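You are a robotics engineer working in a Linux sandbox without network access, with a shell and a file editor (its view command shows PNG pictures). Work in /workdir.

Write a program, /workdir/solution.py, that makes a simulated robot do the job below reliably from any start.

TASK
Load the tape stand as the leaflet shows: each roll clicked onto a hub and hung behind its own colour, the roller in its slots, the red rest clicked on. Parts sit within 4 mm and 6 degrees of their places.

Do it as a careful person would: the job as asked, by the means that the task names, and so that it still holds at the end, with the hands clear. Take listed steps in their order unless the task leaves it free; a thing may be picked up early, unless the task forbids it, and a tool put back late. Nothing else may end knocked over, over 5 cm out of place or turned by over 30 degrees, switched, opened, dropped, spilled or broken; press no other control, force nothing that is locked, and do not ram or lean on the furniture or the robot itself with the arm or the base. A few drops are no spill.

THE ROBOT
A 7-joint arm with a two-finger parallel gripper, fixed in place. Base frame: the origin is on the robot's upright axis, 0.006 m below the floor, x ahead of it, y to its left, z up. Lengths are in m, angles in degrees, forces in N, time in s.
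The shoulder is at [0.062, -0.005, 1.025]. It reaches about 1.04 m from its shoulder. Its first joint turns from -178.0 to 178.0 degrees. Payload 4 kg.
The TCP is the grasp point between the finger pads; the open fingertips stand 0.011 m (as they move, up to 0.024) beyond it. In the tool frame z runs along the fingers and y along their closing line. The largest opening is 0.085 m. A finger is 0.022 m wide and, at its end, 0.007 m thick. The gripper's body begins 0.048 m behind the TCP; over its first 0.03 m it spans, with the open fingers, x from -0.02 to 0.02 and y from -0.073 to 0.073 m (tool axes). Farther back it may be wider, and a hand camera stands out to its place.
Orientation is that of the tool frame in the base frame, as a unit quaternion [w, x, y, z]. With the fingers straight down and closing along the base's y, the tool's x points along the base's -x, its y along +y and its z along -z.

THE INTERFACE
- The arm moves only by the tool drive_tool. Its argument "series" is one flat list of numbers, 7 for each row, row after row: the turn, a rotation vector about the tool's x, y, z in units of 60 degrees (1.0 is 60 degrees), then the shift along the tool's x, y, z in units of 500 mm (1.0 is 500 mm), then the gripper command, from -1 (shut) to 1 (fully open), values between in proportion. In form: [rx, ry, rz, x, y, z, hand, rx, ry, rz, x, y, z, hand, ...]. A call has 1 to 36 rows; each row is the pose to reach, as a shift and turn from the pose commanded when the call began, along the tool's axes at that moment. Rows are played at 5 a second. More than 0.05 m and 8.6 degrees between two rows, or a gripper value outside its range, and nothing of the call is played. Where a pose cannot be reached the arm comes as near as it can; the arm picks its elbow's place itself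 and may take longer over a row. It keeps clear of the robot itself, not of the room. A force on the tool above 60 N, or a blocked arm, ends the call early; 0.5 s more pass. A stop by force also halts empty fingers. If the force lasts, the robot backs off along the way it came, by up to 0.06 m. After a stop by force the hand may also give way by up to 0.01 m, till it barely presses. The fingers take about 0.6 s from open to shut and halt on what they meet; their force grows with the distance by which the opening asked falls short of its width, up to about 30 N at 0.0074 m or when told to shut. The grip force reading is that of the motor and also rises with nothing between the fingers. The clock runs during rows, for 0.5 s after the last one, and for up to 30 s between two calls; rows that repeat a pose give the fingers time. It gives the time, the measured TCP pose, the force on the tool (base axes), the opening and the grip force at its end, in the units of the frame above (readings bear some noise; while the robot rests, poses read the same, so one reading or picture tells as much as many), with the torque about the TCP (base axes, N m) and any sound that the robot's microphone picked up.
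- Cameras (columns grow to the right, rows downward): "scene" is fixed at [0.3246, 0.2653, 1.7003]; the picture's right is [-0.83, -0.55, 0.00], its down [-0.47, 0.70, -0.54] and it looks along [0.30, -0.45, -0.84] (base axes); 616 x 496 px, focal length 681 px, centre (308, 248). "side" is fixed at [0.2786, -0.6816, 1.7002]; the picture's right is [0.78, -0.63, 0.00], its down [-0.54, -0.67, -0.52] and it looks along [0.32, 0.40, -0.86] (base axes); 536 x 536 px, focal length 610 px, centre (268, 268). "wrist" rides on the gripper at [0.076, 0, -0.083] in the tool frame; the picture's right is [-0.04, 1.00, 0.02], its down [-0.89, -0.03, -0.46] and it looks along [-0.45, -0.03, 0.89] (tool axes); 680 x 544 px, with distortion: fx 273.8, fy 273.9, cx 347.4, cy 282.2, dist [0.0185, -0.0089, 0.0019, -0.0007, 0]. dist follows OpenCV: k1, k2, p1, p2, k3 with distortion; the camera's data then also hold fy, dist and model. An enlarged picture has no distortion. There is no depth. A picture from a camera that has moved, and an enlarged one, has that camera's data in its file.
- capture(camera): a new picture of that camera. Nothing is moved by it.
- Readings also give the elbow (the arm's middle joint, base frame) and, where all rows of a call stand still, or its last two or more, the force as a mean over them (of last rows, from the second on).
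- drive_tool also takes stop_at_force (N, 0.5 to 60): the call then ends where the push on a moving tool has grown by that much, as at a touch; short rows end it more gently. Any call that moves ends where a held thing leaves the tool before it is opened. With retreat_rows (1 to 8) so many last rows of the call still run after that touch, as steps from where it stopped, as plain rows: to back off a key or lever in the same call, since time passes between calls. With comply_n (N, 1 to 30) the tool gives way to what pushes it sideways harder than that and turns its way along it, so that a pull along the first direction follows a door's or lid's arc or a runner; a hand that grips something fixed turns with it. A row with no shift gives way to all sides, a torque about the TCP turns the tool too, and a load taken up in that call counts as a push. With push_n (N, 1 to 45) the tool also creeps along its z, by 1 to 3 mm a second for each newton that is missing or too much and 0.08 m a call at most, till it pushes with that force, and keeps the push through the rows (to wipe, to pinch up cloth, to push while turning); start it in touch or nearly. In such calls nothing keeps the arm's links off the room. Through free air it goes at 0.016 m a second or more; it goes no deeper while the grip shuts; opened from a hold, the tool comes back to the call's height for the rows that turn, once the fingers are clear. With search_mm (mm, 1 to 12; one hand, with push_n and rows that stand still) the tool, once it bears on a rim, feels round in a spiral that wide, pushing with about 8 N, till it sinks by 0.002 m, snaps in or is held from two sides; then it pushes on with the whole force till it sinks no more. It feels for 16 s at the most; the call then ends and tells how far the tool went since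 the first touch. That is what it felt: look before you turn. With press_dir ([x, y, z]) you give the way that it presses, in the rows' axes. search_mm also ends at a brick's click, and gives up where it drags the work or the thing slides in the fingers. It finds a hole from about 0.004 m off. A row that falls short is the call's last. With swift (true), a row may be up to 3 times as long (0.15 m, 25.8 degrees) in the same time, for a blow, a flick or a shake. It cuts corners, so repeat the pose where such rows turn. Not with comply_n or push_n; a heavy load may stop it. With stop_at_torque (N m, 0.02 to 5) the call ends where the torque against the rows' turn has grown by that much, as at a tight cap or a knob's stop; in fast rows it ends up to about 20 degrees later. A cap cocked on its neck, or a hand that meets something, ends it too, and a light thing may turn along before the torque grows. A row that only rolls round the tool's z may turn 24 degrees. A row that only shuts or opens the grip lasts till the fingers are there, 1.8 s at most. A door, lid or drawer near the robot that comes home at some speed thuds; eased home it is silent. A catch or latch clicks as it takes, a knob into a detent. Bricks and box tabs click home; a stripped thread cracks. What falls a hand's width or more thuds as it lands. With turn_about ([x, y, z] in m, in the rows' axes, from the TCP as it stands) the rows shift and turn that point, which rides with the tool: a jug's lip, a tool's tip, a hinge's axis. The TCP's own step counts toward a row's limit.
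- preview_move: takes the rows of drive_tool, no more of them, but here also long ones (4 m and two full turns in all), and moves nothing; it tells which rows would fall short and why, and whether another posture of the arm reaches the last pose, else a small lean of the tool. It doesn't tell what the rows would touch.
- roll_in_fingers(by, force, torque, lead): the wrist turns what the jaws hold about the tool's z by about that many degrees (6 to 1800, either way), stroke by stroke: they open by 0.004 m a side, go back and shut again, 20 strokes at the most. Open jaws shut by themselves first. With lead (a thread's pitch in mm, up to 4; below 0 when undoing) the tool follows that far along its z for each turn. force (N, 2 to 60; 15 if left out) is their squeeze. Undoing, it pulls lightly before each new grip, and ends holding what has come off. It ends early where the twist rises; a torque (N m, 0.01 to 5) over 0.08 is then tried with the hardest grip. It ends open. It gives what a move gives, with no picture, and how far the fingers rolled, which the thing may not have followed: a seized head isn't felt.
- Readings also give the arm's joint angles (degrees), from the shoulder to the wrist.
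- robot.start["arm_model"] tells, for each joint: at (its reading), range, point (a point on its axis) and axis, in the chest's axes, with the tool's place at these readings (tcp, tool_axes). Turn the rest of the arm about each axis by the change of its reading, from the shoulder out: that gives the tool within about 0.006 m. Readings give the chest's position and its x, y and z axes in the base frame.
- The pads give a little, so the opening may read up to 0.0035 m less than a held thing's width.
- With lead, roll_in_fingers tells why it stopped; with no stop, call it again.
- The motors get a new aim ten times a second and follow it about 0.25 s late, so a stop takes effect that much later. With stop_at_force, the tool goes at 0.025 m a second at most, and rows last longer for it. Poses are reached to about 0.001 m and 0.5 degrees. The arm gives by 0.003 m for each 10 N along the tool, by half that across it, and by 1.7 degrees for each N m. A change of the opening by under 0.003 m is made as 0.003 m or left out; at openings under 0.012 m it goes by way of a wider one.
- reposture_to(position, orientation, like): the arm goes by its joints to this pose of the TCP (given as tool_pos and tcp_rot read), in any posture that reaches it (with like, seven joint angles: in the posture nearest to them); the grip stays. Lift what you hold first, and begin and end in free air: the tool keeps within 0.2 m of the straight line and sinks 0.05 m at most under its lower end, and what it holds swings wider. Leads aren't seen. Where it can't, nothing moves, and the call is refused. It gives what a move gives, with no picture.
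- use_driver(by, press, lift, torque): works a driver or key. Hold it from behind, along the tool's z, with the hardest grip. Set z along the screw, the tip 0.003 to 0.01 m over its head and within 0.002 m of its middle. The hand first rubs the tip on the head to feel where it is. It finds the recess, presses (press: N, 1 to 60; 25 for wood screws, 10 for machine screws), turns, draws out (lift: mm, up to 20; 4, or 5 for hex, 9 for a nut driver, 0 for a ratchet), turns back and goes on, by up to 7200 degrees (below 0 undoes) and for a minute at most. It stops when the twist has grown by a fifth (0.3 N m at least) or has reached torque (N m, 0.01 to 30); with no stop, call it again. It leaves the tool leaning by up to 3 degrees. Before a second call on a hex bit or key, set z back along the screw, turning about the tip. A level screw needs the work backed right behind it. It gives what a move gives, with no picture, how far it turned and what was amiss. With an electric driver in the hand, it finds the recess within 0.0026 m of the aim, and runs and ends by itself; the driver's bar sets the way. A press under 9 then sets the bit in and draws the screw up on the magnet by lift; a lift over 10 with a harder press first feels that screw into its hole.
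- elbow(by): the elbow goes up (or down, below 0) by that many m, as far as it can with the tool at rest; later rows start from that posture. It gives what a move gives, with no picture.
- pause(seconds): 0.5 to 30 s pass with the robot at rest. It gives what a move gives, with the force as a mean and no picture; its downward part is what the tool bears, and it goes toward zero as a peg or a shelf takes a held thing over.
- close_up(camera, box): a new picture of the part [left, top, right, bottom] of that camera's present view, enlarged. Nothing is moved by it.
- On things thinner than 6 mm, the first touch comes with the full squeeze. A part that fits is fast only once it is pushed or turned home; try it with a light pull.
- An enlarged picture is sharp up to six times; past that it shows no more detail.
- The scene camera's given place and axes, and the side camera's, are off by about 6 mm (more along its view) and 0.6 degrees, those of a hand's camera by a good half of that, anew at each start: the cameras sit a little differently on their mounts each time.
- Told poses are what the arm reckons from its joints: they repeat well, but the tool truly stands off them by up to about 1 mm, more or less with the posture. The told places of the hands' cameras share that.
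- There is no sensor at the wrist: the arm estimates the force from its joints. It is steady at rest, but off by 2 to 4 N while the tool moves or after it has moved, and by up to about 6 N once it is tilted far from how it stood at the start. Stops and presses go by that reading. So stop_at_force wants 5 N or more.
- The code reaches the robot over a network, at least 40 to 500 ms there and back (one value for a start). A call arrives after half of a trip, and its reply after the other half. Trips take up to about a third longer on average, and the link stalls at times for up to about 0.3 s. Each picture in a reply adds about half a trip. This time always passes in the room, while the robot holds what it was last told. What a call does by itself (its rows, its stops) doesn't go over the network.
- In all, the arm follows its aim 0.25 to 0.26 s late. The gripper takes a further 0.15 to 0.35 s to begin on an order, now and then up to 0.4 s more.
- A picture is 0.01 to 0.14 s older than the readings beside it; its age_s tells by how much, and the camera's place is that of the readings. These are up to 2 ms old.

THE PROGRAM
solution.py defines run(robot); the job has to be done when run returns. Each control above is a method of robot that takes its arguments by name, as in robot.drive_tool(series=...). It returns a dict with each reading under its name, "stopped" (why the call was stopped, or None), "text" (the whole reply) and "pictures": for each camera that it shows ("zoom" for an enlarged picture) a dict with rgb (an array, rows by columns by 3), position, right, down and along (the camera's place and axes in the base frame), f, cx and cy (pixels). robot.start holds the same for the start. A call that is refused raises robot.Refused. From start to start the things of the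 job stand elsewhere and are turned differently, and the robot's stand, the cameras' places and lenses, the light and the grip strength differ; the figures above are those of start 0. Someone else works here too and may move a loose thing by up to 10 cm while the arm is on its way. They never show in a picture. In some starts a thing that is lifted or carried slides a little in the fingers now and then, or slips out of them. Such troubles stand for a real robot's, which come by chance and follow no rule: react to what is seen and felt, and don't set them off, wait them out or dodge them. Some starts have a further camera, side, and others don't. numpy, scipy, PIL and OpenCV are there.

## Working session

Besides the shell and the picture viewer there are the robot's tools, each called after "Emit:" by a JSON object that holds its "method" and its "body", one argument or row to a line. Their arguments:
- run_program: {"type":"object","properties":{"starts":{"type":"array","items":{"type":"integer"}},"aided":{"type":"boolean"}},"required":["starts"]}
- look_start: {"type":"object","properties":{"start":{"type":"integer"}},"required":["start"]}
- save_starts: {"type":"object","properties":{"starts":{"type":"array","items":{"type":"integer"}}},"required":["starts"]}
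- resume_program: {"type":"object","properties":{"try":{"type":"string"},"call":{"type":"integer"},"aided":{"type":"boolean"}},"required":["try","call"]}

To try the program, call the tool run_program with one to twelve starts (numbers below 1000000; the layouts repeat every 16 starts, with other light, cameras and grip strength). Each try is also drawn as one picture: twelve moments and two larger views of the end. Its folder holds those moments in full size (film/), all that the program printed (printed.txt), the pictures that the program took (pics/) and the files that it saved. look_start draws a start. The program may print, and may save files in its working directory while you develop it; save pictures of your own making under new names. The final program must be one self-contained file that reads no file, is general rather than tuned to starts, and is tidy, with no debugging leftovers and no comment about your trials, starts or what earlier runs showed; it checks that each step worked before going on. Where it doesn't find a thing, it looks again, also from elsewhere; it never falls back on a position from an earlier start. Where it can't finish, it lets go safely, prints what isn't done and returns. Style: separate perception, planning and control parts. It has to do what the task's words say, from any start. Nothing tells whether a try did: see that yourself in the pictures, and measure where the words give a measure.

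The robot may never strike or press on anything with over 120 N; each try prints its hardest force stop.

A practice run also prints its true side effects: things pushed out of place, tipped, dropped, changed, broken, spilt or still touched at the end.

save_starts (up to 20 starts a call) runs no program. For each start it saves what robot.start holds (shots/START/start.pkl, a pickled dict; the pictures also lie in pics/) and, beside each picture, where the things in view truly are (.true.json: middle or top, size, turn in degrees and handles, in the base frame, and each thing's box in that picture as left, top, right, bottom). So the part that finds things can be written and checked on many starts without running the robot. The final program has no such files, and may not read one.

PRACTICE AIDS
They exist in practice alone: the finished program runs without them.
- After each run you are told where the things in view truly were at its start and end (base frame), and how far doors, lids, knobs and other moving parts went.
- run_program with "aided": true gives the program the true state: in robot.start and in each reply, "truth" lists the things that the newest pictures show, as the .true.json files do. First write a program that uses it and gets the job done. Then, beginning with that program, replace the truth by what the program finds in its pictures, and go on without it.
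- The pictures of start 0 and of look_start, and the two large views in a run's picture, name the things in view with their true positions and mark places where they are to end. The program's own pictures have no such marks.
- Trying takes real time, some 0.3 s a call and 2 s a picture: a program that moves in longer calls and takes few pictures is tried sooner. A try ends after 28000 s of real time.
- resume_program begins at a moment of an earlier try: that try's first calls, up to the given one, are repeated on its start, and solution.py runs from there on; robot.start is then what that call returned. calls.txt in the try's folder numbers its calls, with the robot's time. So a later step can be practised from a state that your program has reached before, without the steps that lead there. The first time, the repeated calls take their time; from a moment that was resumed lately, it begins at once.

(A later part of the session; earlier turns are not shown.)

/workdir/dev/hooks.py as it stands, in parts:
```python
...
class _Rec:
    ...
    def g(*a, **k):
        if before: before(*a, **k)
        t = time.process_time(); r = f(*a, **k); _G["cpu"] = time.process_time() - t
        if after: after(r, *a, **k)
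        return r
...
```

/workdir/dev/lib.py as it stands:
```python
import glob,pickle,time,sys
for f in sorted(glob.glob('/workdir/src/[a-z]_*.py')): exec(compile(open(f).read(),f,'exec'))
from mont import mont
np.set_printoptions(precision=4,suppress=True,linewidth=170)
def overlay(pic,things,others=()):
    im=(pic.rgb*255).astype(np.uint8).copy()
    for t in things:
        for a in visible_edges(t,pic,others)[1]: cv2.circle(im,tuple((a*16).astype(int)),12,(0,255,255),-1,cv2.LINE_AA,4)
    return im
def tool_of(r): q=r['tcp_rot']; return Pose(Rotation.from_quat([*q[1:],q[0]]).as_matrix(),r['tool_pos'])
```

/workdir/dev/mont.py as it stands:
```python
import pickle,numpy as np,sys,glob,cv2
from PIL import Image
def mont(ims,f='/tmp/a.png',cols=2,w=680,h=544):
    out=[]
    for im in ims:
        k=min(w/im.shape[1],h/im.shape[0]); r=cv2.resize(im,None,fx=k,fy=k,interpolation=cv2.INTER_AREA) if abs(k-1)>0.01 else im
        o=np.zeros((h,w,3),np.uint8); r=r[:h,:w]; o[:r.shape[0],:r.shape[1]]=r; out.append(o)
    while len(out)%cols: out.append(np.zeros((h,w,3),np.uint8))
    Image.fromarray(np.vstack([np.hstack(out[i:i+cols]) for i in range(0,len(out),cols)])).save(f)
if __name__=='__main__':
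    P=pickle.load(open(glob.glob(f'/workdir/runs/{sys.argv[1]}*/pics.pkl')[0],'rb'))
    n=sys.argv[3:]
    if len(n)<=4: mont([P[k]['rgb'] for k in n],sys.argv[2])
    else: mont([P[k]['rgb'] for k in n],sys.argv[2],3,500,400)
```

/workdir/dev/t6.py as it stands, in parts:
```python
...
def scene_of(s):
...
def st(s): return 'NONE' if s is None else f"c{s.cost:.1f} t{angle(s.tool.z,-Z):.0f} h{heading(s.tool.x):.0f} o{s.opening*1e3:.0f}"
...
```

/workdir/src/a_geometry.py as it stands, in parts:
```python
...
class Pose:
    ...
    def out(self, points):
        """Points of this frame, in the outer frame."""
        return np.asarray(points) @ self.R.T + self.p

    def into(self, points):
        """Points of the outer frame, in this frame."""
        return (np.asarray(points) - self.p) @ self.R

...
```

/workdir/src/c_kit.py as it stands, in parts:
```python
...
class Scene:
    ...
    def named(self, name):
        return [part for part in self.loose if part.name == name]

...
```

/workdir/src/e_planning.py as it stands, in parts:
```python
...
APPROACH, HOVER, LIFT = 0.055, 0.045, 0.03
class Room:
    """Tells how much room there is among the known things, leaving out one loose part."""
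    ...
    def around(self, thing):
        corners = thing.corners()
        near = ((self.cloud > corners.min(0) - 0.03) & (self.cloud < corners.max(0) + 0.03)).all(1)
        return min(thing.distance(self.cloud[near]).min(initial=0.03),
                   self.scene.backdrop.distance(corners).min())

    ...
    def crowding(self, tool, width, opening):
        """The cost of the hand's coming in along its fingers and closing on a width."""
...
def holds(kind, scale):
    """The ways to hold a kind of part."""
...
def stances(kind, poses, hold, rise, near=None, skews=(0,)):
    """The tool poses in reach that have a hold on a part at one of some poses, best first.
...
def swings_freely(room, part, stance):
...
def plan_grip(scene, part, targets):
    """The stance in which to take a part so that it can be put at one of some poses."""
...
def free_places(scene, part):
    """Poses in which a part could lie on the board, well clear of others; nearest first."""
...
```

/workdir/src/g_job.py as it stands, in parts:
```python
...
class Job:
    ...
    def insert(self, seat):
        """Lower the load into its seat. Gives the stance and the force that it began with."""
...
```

Emit:
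{"method": "run_program", "body": {
  "starts": [2],
  "aided": true
}}

```text
start 2: the program ran to its end; ended at 538 s after 305 calls; force stops 0; side effects: none; picture: runs/008_start2/film.png
truly, at the start (base frame, m): tape hub middle [0.57, 0.075, 0.872], turned -86.0 degrees; tape hub middle [0.564, 0.16, 0.872], turned -86.0 degrees; tape hub middle [0.557, 0.244, 0.872], turned -86.0 degrees; guide roller middle [0.596, -0.394, 0.862], turned 4.0 degrees; pink marking tape roll middle [0.693, 0.074, 0.857], turned 110.0 degrees; green marking tape roll middle [0.675, 0.182, 0.857], turned 8.0 degrees; orange marking tape roll middle [0.664, 0.255, 0.857], turned -121.0 degrees; red tape rest middle [0.699, -0.439, 0.855], turned 103.0 degrees; tape stand base middle [0.629, -0.111, 0.88], turned -86.0 degrees; tape stand parts board middle [0.644, -0.11, 0.848], turned -86.0 degrees
truly, at the end (base frame, m): tape hub middle [0.677, -0.172, 0.903], turned 4.0 degrees; tape hub middle [0.672, -0.108, 0.903], turned -176.0 degrees; tape hub middle [0.667, -0.043, 0.903], turned -176.0 degrees; guide roller middle [0.617, -0.113, 0.889], turned 4.0 degrees; pink marking tape roll middle [0.667, -0.043, 0.903], turned -176.0 degrees; green marking tape roll middle [0.672, -0.108, 0.903], turned 4.0 degrees; orange marking tape roll middle [0.677, -0.172, 0.903], turned -176.0 degrees; red tape rest middle [0.584, -0.114, 0.893], turned -86.0 degrees; tape stand base middle [0.629, -0.111, 0.88], turned -86.0 degrees; tape stand parts board middle [0.644, -0.11, 0.848], turned -86.0 degrees; tape stand leaflet middle [0.921, -0.093, 0.994], turned -90.0 degrees

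[228 382s] surveyed ['roller', 'rest'] cpu 2.3
[228 382s] plan_grip cost 0.1 tilt 0 camhd 94 hold [ 17.2   0.  -39.6] open 32 q [-34.  53.  -0.  52.  -0.  74. 128.] cpu 0.8
[233 398s] identify OK 1 sup 0.83 roller/ [ -55.2 -280.1   14.6] tilt 90.0 hd 90.0 ERR [-0.4 -1.3  2.1] Ttilt 90 cpu 0.2
[238 407s] feel [ 0.1  0.2 -0.4] 0.17deg F [-1.2  0.4  1.8]
[239 408s] closed 17.5 F [-1.   0.4  2.1]
[240 410s] plan_placing cost 0.3 tilt 10 camhd -86 hold [ 17.2   0.  -39.6] open 32 q [-17.  37.  -0.  82.  -5.  52. -66.] cpu 0.0
[246 426s] load sup 0.79 slid [-0.2  0.2 -0.2] 0.1deg roller/ [-14.1  -0.   86.6] tilt 90.0 hd 90.0 ERR [ 0. -1.  2.] Ttilt 90 w 17.5 cpu 0.0
[247 426s] seat sup 0.89 [-0.1 -0.1  0.2] [-0.1 -0.   0.1]
[249 430s] feel [-0.2  0.2 -0.1] 0.17deg F [-0.9 -0.1  1. ]
[253 437s] feel [ 0.2 -0.2  3.3] 1.35deg F [-1.2 -2.1  6.1]
[254 439s] plan_placing cost 0.3 tilt 10 camhd 94 hold [ 17.    0.3 -39.9] open 32 q [ -9.  34.  -0.  87.  -3.  49. 105.] cpu 0.0
[261 454s] load sup 0.74 slid [ 0.4 -0.1  2.5] 1.8deg roller/ [-13.3   1.1  83.7] tilt 91.9 hd -89.5 ERR [ 0.7 -0.7  2.2] Ttilt 88 w 17.5 cpu 0.0
[262 454s] seat sup 0.91 [ 0.2  0.  -0.1] [-0.  0. -0.]
[264 459s] feel [-0.2  0.4  0.1] 0.29deg F [-0.1 -0.1  0.2]
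[268 466s] feel [ 0.2 -0.3  0.6] 0.54deg F [ 0.2 -0.1  1.2]
[271 469s] seated True sup 0.87 [0.7 0.5 0.4] roller/ [-12.6   0.4  41.6] tilt 89.9 hd -90.0 ERR [0.4 0.6 2.1] Ttilt 90
[271 469s] === STEP rest
[271 469s] plan_grip cost 0.3 tilt 22 camhd -79 hold [ 0.  14.2 23.4] open 32 q [-31.  62.  -0.  38.  12.  61. -51.] cpu 0.5
[278 485s] identify OK 1 sup 0.97 rest/ [  45.3 -332.1    8.6] tilt 90.0 hd 99.0 up 0.0 ERR [ 0.6 -0.8  3. ] Ttilt 0 cpu 0.2
[283 494s] feel [ 1.2 -0.   0.6] 0.65deg F [-0.8  1.3  1.8]
[284 495s] closed 18.7 F [-0.9  1.4  1.6]
[285 497s] plan_placing cost 1.5 tilt 20 camhd 94 hold [ 0.  14.2 23.4] open 33 q [-21.  42.  -0.  72. -19.  76. 122.] cpu 0.0
[292 512s] load sup 0.89 slid [ 0.4 -0.1 -1.2] 1.0deg rest/ [-45.3  -0.5  92.2] tilt 90.5 hd 88.9 up 2.9 ERR [-0.1 -0.7  3.7] Ttilt 5 w 18.7 cpu 0.0
[293 512s] seat sup 0.84 [ 0.1  0.1 -0.1] [-0.1  0.   0. ]
[295 517s] feel [0.  0.2 0.4] 0.22deg F [-1.4 -0.1  1.8]
[299 523s] NOTE drive_tool None ['heard: snap'] F [-0.5, 0.5, 4.8] w 0.0183
[299 523s] feel [ 0.  -0.1  2. ] 0.70deg F [-0.5  0.5  4.8]
[302 528s] seated True sup 0.97 [0.1 0.1 0.5] rest/ [-45.2   0.1  45.8] tilt 89.8 hd 89.7 up 0.5 ERR [ 0.9 -1.1  2.2] Ttilt 0
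The tape stand is loaded.
[305 538s] END cpu 25
```

```bash
cd /workdir && head -62 runs/008_start2/printed.txt | cut -c1-210; grep -c . runs/008_start2/printed.txt; grep -E "press|Trying|seated" runs/008_start2/printed.txt | cut -c1-200
```

```text
[1 0s] REFUSED reposture_to it found no way there; nothing moved
[3 4s] REFUSED reposture_to it found no way there; nothing moved
[11 18s] calib 2 sup 0.88 [ 627.5 -112.8  849.3] scale 0.9875 [-0.5  1.1 -0.2] [ 0.  -0.2  0.1] worst 0.14
[15 27s] calib 3 sup 0.87 [ 630.2 -112.2  848.7] scale 0.9907 [-1.5 -0.9 -0.7] [ 0.1 -0.2  0.2] worst 0.21
[19 36s] calib 4 sup 0.88 [ 630.  -112.   849.4] scale 0.9901 [-1.7 -0.9 -1.2] [ 0.  -0.2  0.2] worst 0.27
[23 44s] calib 5 sup 0.87 [ 630.  -111.9  849.5] scale 0.9901 [-1.9 -1.  -1.3] [ 0.  -0.2  0.2] worst 0.20
[23 44s] === STEP pink
[28 53s] identify OK 5 sup 0.93 roll/pink [ 76.7 180.9  10.8] tilt 0.0 hd -6.2 ERR [0.2 0.2 3.2] Ttilt 0 cpu 0.1
[29 53s] identify OK 5 sup 0.92 roll/green [ 67.4 288.5  10.9] tilt 0.0 hd 67.2 ERR [ 1.  -1.2  3.4] Ttilt 0 cpu 0.2
[30 53s] identify OK 5 sup 0.94 roll/orange [ 62.1 362.3  11. ] tilt 0.0 hd 2.8 ERR [ 1.3 -1.   3.5] Ttilt 0 cpu 0.1
[31 53s] identify OK 5 sup 0.88 hub/ [-44.5 359.   26.8] tilt 0.0 hd 6.6 ERR [ 2.2 -1.2  4.3] Ttilt 0 cpu 0.2
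[32 53s] identify OK 5 sup 0.84 hub/ [-44.5 275.   26.5] tilt 0.0 hd 100.9 ERR [ 1.3 -0.9  4. ] Ttilt 0 cpu 0.2
[33 53s] identify OK 5 sup 0.85 hub/ [-44.5 190.8  26.5] tilt 0.0 hd -107.7 ERR [1.6 0.1 3.9] Ttilt 0 cpu 0.2
[34 53s] identify no 6 sup 0.13 hub/ [ 69.6 358.   13.7] tilt 112.0 hd -8.3 ERR [116.1   6.3  -8.8] Ttilt 0 cpu 0.7
[35 53s] identify no 5 sup 0.04 hub/ [-140.1  364.5    2.2] tilt 102.5 hd 176.0 ERR [-93.6  -2.7 -20.3] Ttilt 0 cpu 0.7
[36 53s] identify no 6 sup 0.19 hub/ [ 63.1 105.6  25.7] tilt 118.9 hd -15.7 ERR [115.2 -76.9   3.1] Ttilt 0 cpu 0.8
[36 53s] surveyed ['pink', 'green', 'orange', 'hub', 'hub', 'hub'] cpu 8.1
[36 53s] plan_grip cost 0.0 tilt 0 camhd 0 hold [ 0.   0.  12.5] open 71 q [ 7. 53.  0. 54. -0. 73. -7.] cpu 0.0
[40 71s] identify OK 1 sup 0.94 roll/pink [ 77.1 180.2  10.4] tilt 0.0 hd 175.1 ERR [ 0.7 -0.5  2.8] Ttilt 0 cpu 0.2
[44 78s] feel [ 0.4 -0.4 -1.1] 0.40deg F [0.8 0.1 2.3]
[45 80s] closed 56.9 F [0.6 0.2 2.2]
[46 82s] plan_placing cost 0.0 tilt 0 camhd 0 hold [ 0.   0.  12.5] open 71 q [ 26.  41.   0.  76.  -0.  63. -26.] cpu 0.0
[50 88s] load sup 0.94 slid [-0.4  0.4 -0.1] 0.3deg roll/pink [-74.2 360.4  72.2] tilt 0.3 hd 175.7 ERR [ 1.4 -0.9  2.6] Ttilt 0 w 56.9 cpu 0.1
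[51 88s] seat sup 0.89 [-0.7  0.8 -1.4] [ 0.1 -0.2 -0. ]
[53 92s] feel [0.1 0.2 0.1] 0.30deg F [-0.8  1.3  1.3]
[57 100s] feel [0.3 0.4 0.9] 0.30deg F [-0.5  0.5  2.8]
[60 103s] NOTE drive_tool None ['heard: snap'] F [-1.4, 0.0, 12.7] w 0.0569
[61 105s] press True (-0.1:-1,0,6) (-0.3:-1,0,11) (-1.3:-1,0,13) (-1.3:0,1,4)
[63 108s] plan_grip cost 1.1 tilt 60 camhd -65 hold [-8.2  0.   4.7] open 71 q [  52.   62.    0.   65.   50.   91. -134.] cpu 0.1
[68 118s] identify OK 1 sup 0.94 spool/pink [-46.4 360.8  24.7] tilt 0.0 hd 17.8 ERR [0.2 0.5 2.1] Ttilt 0 cpu 0.3
[72 125s] feel [-0.1 -0.6  0.5] 0.36deg F [0.  2.2 3. ]
[73 127s] closed 56.6 F [0.  2.1 3. ]
[74 129s] plan_placing cost 0.4 tilt 30 camhd -86 hold [-8.2  0.   4.7] open 71 q [-18.  56.  -0.  49. -28.  88. -63.] cpu 0.0
[79 139s] load sup 0.93 slid [-0.5  0.4  0.2] 0.3deg spool/pink [ 42.6  64.7 100.6] tilt 90.3 hd -89.8 ERR [-0.3 -1.2  2.1] Ttilt 90 w 56.6 cpu 0.1
[80 139s] seat sup 0.88 [-0.4  0.1  0. ] [-0.1 -0.1 -0. ]
[82 142s] feel [ 0.  -0.4  0.4] 0.19deg F [-1.4 -0.8  0.2]
[86 150s] feel [-0.1 -0.   0.6] 0.39deg F [ 0.  -1.4  1.4]
[89 154s] seated True sup 0.95 [-0.7 -0.   0.4] spool/pink [41.9 63.9 55.5] tilt 90.1 hd -90.0 ERR [ 0.1 -2.1  2. ] Ttilt 90
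[89 154s] === STEP green
[89 154s] plan_grip cost 0.0 tilt 0 camhd -35 hold [ 0.   0.  12.5] open 71 q [ 16.  54.   0.  52.   0.  73. -51.] cpu 0.0
[95 162s] identify OK 1 sup 0.94 roll/green [ 67.7 288.4  10.3] tilt 0.0 hd 71.9 ERR [ 1.3 -1.3  2.7] Ttilt 0 cpu 0.2
[99 170s] feel [-0.3  0.5 -0.7] 0.10deg F [ 0.2 -0.1  2.2]
[100 172s] closed 56.9 F [ 0.2 -0.2  2.1]
[101 174s] plan_placing cost 0.0 tilt 0 camhd 0 hold [ 0.   0.  12.5] open 71 q [ 17.  38.   0.  82.  -0.  60. -17.] cpu 0.0
[105 180s] load sup 0.95 slid [0.4 0.3 0.2] 0.3deg roll/green [-73.9 276.7  71.5] tilt 0.3 hd -88.7 ERR [ 1.  -0.4  1.9] Ttilt 0 w 56.6 cpu 0.0
[106 180s] seat sup 0.91 [-0.5 -0.  -1.1] [ 0.1 -0.2  0. ]
[108 184s] feel [-0.1  0.5 -0.2] 0.50deg F [-0.5  0.7  0.5]
[112 192s] NOTE drive_tool stopped in row 13: the force on the tool changed by as much as was asked; the commanded pose now lies on the row's line, as far along as the tool got ["stopped in row 13: the force on
[112 192s] feel [-0.  -0.2  0.6] 0.43deg F [-0.5  1.1  1.7]
[116 196s] NOTE drive_tool None ['heard: snap'] F [-3.6, -0.3, 16.0] w 0.0566
[117 198s] press True (-0.1:-1,1,5) (-0.3:-2,0,10) (-0.3:-2,0,13) (-1.4:-4,-0,16) (-1.3:-0,1,2)
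[119 202s] plan_grip cost 0.8 tilt 50 camhd -60 hold [-7.7  0.   6.5] open 71 q [  44.   48.    0.   87.   52.   71. -134.] cpu 0.0
[124 212s] identify OK 1 sup 0.93 spool/green [-45.2 276.   24.9] tilt 0.0 hd -129.4 ERR [0.6 0.  2.4] Ttilt 0 cpu 0.3
[128 219s] feel [ 0.1 -0.1  0. ] 0.18deg F [0.6 2.  1.4]
[129 222s] closed 55.8 F [0.3 1.3 2.2]
[130 224s] plan_placing cost 0.7 tilt 41 camhd -77 hold [-7.7  0.   6.5] open 70 q [-28.  60.  -0.  47. -38.  91. -48.] cpu 0.0
[135 234s] load sup 0.90 slid [0.  0.4 0.8] 0.4deg spool/green [42.3  0.1 99.6] tilt 90.1 hd -90.6 ERR [ 0.2 -1.7  2. ] Ttilt 90 w 55.8 cpu 0.1
[136 234s] seat sup 0.87 [-0.4  0.2 -0.1] [-0.1 -0.1 -0. ]
[138 238s] feel [ 0.5 -0.8 -0.2] 0.26deg F [-2.4 -0.9  0.4]
[142 246s] feel [-0.4 -0.4  0.2] 0.20deg F [-2.7 -1.7  0.9]
[145 249s] seated True sup 0.94 [-0.7 -0.7  0.2] spool/green [41.8 -0.6 55.3] tilt 90.0 hd -90.0 ERR [-0.2 -1.4  1.8] Ttilt 90
[145 249s] === STEP orange
128
[61 105s] press True (-0.1:-1,0,6) (-0.3:-1,0,11) (-1.3:-1,0,13) (-1.3:0,1,4)
[89 154s] seated True sup 0.95 [-0.7 -0.   0.4] spool/pink [41.9 63.9 55.5] tilt 90.1 hd -90.0 ERR [ 0.1 -2.1  2. ] Ttilt 90
[117 198s] press True (-0.1:-1,1,5) (-0.3:-2,0,10) (-0.3:-2,0,13) (-1.4:-4,-0,16) (-1.3:-0,1,2)
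[145 249s] seated True sup 0.94 [-0.7 -0.7  0.2] spool/green [41.8 -0.6 55.3] tilt 90.0 hd -90.0 ERR [-0.2 -1.4  1.8] Ttilt 90
[173 294s] press True (-0.1:-2,0,6) (-0.1:-2,0,9) (-0.2:-2,1,12) (-1.2:-4,-1,16) (-1.1:-1,2,1)
[222 375s] seated True sup 0.95 [-0.6 -0.8  0.9] spool/orange [ 41.9 -64.7  56. ] tilt 90.1 hd -90.0 ERR [-0.4 -1.3  2.5] Ttilt 90
[271 469s] seated True sup 0.87 [0.7 0.5 0.4] roller/ [-12.6   0.4  41.6] tilt 89.9 hd -90.0 ERR [0.4 0.6 2.1] Ttilt 90
[302 528s] seated True sup 0.97 [0.1 0.1 0.5] rest/ [-45.2   0.1  45.8] tilt 89.8 hd 89.7 up 0.5 ERR [ 0.9 -1.1  2.2] Ttilt 0
```

View /workdir/runs/008_start2/film.png

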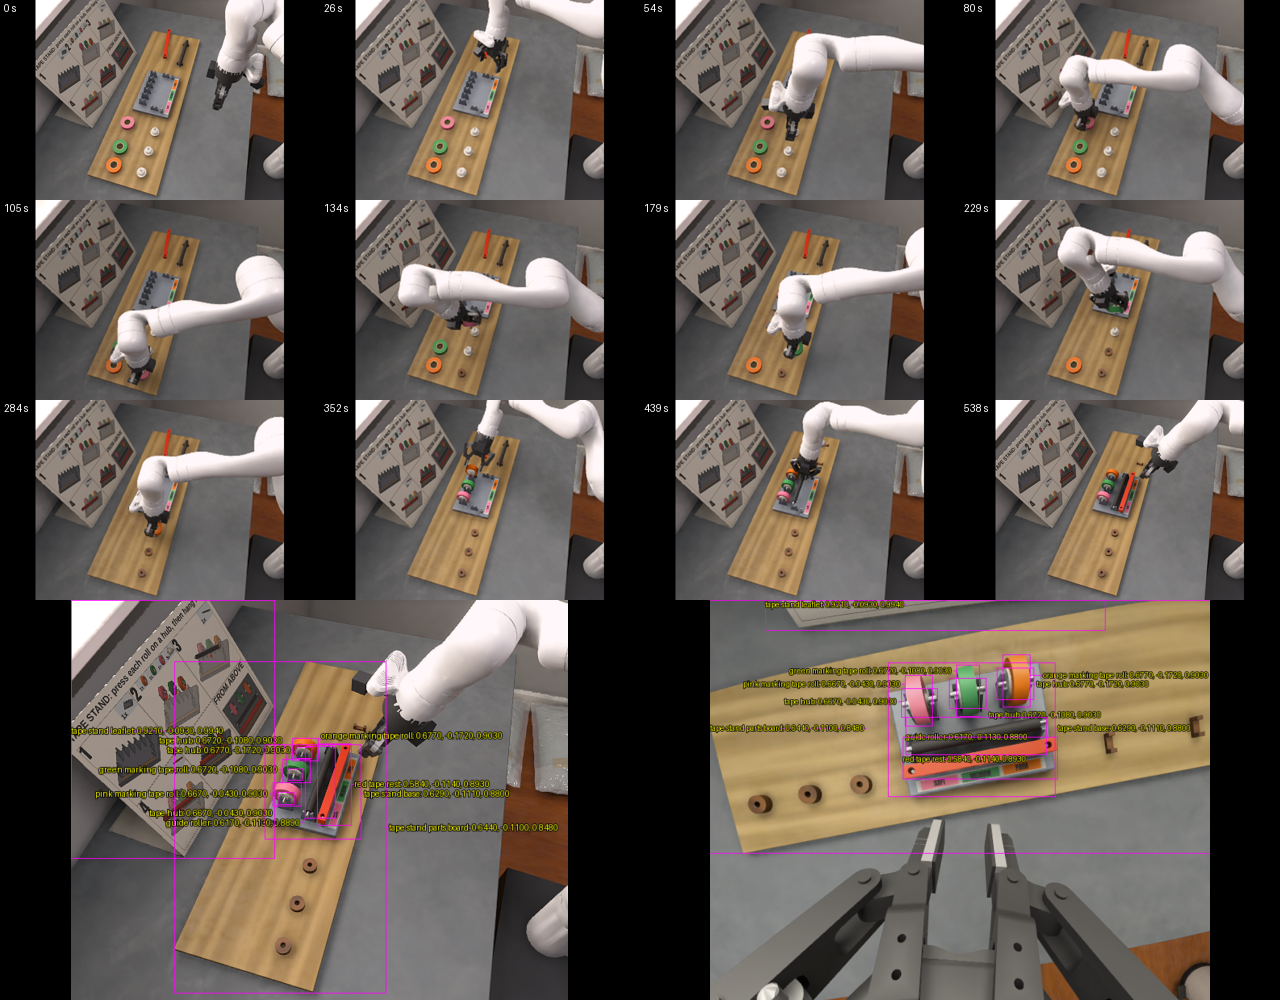

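```bash
cd /workdir && sed -n 63,100p runs/008_start2/printed.txt | cut -c1-190; head -8 runs/008_start2/calls.txt | cut -c1-250
```

```text
[145 249s] plan_grip cost 0.0 tilt 0 camhd -0 hold [ 0.   0.  12.5] open 71 q [ 23.  57.   0.  47.  -0.  76. -23.] cpu 0.0
[151 258s] identify OK 1 sup 0.94 roll/orange [ 62.4 363.1  10.2] tilt 0.0 hd -138.1 ERR [ 1.5 -0.2  2.7] Ttilt 0 cpu 0.2
[155 266s] feel [-0.2  0.  -0.6] 0.16deg F [-0.7  0.6  0.9]
[156 268s] closed 56.9 F [-0.5  1.   0.7]
[157 270s] plan_placing cost 0.0 tilt 0 camhd 0 hold [ 0.   0.  12.5] open 71 q [ 8. 36.  0. 85. -0. 58. -8.] cpu 0.0
[161 276s] load sup 0.94 slid [ 0.4  0.1 -0.1] 0.3deg roll/orange [-74.3 192.8  71.2] tilt 0.2 hd -169.2 ERR [ 1.7 -1.1  1.7] Ttilt 0 w 56.9 cpu 0.0
[162 276s] seat sup 0.92 [-0.2 -0.9 -1.1] [ 0.1 -0.2  0. ]
[164 280s] feel [0.  0.5 0.2] 0.35deg F [-0.8 -0.3  2. ]
[168 287s] feel [-0.1  0.3  0.5] 0.46deg F [-0.4  0.9  0.9]
[172 292s] NOTE drive_tool None ['heard: snap'] F [-3.6, -0.6, 15.6] w 0.0569
[173 294s] press True (-0.1:-2,0,6) (-0.1:-2,0,9) (-0.2:-2,1,12) (-1.2:-4,-1,16) (-1.1:-1,2,1)
[175 297s] plan_grip cost 1.2 tilt 60 camhd -85 hold [-8.2  0.   4.7] open 71 q [  36.   59.    0.   71.   48.   91. -139.] cpu 0.0
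[181 309s] identify OK 1 sup 0.96 spool/orange [-44.8 190.8  24.9] tilt 0.0 hd -171.1 ERR [0.3 0.1 2.3] Ttilt 0 cpu 0.3
[185 317s] feel [ 0.3 -0.2 -0.2] 0.13deg F [-0.5  3.4  2.2]
[186 319s] closed 56.9 F [-0.7  3.3  2.2]
[187 321s] plan_placing cost 0.5 tilt 33 camhd -77 hold [-8.2  0.   4.7] open 71 q [-31.  56.  -0.  50. -33.  82. -44.] cpu 0.0
[192 332s] load sup 0.92 slid [ 0.6 -0.   0.7] 0.2deg spool/orange [ 42.5 -63.5  99.1] tilt 90.3 hd -90.1 ERR [ 0.1 -1.1  1.6] Ttilt 90 w 56.9 cpu 0.1
[193 332s] seat sup 0.90 [ 0.  -0.1 -0. ] [-0.1 -0.  -0. ]
[195 335s] feel [-0.7  0.3  0.4] 0.27deg F [-0.9 -1.7  0.7]
[199 341s] NOTE drive_tool stopped in row 4: the force on the tool changed by as much as was asked; the commanded pose now lies on the row's line, as far along as the tool got ["stopped in r
[199 341s] feel [-0.3 -0.5 31.7] 0.41deg F [-3.3 -1.2  1.3]
[200 342s] plan_placing cost 0.5 tilt 33 camhd -77 hold [-9.1 -0.   4.6] open 67 q [-31.  56.  -0.  50. -33.  83. -44.] cpu 0.0
[202 344s] load sup 0.67 slid [11.5  0.8 17.9] 1.3deg spool/orange [ 47.  -64.7  79.3] tilt 89.4 hd -88.7 ERR [-0.3 -2.9  2.8] Ttilt 88 w 53.0 cpu 3.1
[203 344s] seat sup 0.90 [-0.  -0.2 -0.1] [-0.1 -0.  -0. ]
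[205 350s] feel [0.2 0.3 0.1] 0.20deg F [-0.9 -2.3 -0.8]
[209 357s] NOTE drive_tool stopped in row 7: the force on the tool changed by as much as was asked; the commanded pose now lies on the row's line, as far along as the tool got ["stopped in r
[209 357s] feel [ 0.3  0.3 25.7] 0.34deg F [-1.3 -2.5  0.3]
[210 358s] plan_placing cost 0.5 tilt 33 camhd -78 hold [-30.3   0.8   3.5] open 67 q [-31.  54.  -0.  51. -33.  84. -45.] cpu 0.0
[212 360s] load sup 0.92 slid [-1.2 -0.2  0.8] 0.7deg spool/orange [ 41.9 -62.9  99.8] tilt 90.5 hd -90.0 ERR [ 0.4 -1.5  2.3] Ttilt 91 w 53.0 cpu 0.1
[213 360s] seat sup 0.90 [-0.1  0.  -0. ] [-0.1 -0.  -0. ]
[215 363s] feel [ 0.3 -0.1  0.4] 0.19deg F [-0.7 -1.7 -0.1]
[219 372s] feel [ 0.4 -0.7  0.7] 0.35deg F [-1.5 -2.   2.4]
[222 375s] seated True sup 0.95 [-0.6 -0.8  0.9] spool/orange [ 41.9 -64.7  56. ] tilt 90.1 hd -90.0 ERR [-0.4 -1.3  2.5] Ttilt 90
[222 375s] === STEP roller
[227 382s] identify OK 1 sup 0.85 roller/ [ -55.2 -280.4   14.9] tilt 90.0 hd 90.0 ERR [-0.4 -1.6  2.4] Ttilt 90 cpu 0.2
[228 382s] identify OK 2 sup 0.97 rest/ [  45.7 -332.1    7.6] tilt 91.3 hd 98.9 up 6.5 ERR [ 1.1 -0.7  2.1] Ttilt 0 cpu 0.2
[228 382s] surveyed ['roller', 'rest'] cpu 2.3
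[228 382s] plan_grip cost 0.1 tilt 0 camhd 94 hold [ 17.2   0.  -39.6] open 32 q [-34.  53.  -0.  52.  -0.  74. 128.] cpu 0.8
1 3.8 s drive_tool
2 6.9 s drive_tool
3 12.0 s reposture_to
4 13.4 s drive_tool
5 13.7 s close_up
6 14.2 s close_up
7 16.8 s reposture_to
8 18.2 s drive_tool
```

```bash
cd /workdir/dev && cat > t8.py <<'E'
from t6 import *
for s in (8,15):
    sc=scene_of(s); sc.loose=sc.named('rest'); p=sc.loose[0]; room=Room(sc,p)
    print(s,sc.stand.into(p.out([(0,-106,0),(0,106,0)])).round(),room.around(p))
    F=free_places(sc,p); g=plan_grip(sc,p,F); print(len(F),st(g),g and g.hold)
    for h in holds('rest',p.scale):
        S=stances('rest',[p.pose],h,LIFT,skews=(0,15,-15,30,-30,45,-45))
        if S and s==8: print((h.hand.p*1e3).round(),[(st(x),room.crowding(x.tool,h.width,x.opening),swings_freely(room,p,x)) for x in S[:1]])
E
python t8.py | head -40; python - <<'E'
import sys; sys.path.insert(0,'/workdir/dev')
from mont import *
mont([np.array(Image.open(f'/workdir/shots/{s}/pics/000_scene.png').convert('RGB')) for s in (8,15)]+[np.array(Image.open(f).convert('RGB')) for f in sorted(glob.glob('/workdir/runs/008_start2/pics/*zoom.png'))[-11:-9]])
E
```

```text
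8 [[ 164. -329.    8.]
 [ -47. -355.    8.]] -0.002911442786069621
18 NONE None
[ -0. -72.  19.] [('c3.7 t40 h-21 o54', 0.0, False)]
[ -0. -72.  22.] [('c3.8 t40 h-21 o54', 0.0, False)]
[ -0. -51.  19.] [('c4.1 t40 h-21 o54', 0.0, False)]
[ -0. -51.  22.] [('c4.1 t40 h-21 o54', 0.0, False)]
[ -0. -31.  19.] [('c5.3 t40 h-36 o72', 0.0, False)]
[ -0. -31.  22.] [('c5.3 t40 h-36 o72', 0.0, False)]
[ -0. -10.  19.] [('c5.8 t40 h-36 o72', 0.0, False)]
[ -0. -10.  22.] [('c5.8 t40 h-36 o72', 0.0, False)]
[ -0. -94.  18.] [('c2.5 t50 h-6 o42', np.float64(0.814953460935719), False)]
[ -0. -94.  21.] [('c2.5 t50 h-6 o42', np.float64(0.5951453554993628), False)]
[ -0. -74.  18.] [('c2.7 t50 h-6 o42', 0.0, False)]
[ -0. -74.  21.] [('c2.7 t50 h-6 o42', 0.0, False)]
[ -0. -53.  18.] [('c3.1 t50 h-6 o42', 0.0, False)]
[ -0. -53.  21.] [('c3.1 t50 h-6 o42', 0.0, False)]
[ -0. -32.  18.] [('c3.8 t50 h-21 o54', 0.0, False)]
[ -0. -32.  21.] [('c3.8 t50 h-21 o54', 0.0, False)]
[ -0. -11.  18.] [('c3.8 t50 h-21 o54', 0.0, False)]
[ -0. -11.  21.] [('c3.8 t50 h-21 o54', 0.0, False)]
[ 0. 10. 18.] [('c4.0 t50 h-21 o54', 0.0, False)]
[ 0. 10. 21.] [('c4.0 t50 h-21 o54', 0.0, False)]
[ 0. 30. 18.] [('c4.5 t50 h-21 o54', 0.0, False)]
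[ 0. 30. 21.] [('c4.5 t50 h-21 o54', 0.0, False)]
[ 0. 56. 18.] [('c5.9 t50 h-36 o72', 0.0, False)]
[ 0. 56. 21.] [('c5.9 t50 h-36 o72', 0.0, False)]
[ -0. -95.  15.] [('c2.6 t60 h-6 o42', np.float64(0.7862443172262586), False)]
[ -0. -95.  18.] [('c2.6 t60 h-6 o42', np.float64(0.7862443172262586), False)]
[ -0. -74.  15.] [('c2.6 t60 h-6 o42', np.float64(0.19101863260218868), False)]
[ -0. -74.  18.] [('c2.6 t60 h-6 o42', 0.0, False)]
[ -0. -54.  15.] [('c2.6 t60 h-6 o42', np.float64(0.00839255309640508), False)]
[ -0. -54.  18.] [('c2.6 t60 h-6 o42', 0.0, False)]
[ -0. -33.  15.] [('c2.8 t60 h-6 o42', np.float64(1.7464403668058883), False)]
[ -0. -33.  18.] [('c2.8 t60 h-6 o42', np.float64(0.699824819587444), False)]
[ -0. -12.  15.] [('c3.0 t60 h-6 o42', np.float64(1.925038968006601), False)]
[ -0. -12.  18.] [('c3.0 t60 h-6 o42', np.float64(0.8144764848393287), False)]
[ 0.  9. 15.] [('c3.5 t60 h-6 o42', np.float64(0.03502730830109481), False)]
[ 0.  9. 18.] [('c3.5 t60 h-6 o42', 0.0, False)]
[ 0. 30. 15.] [('c4.1 t60 h-21 o54', 0.0, False)]
```

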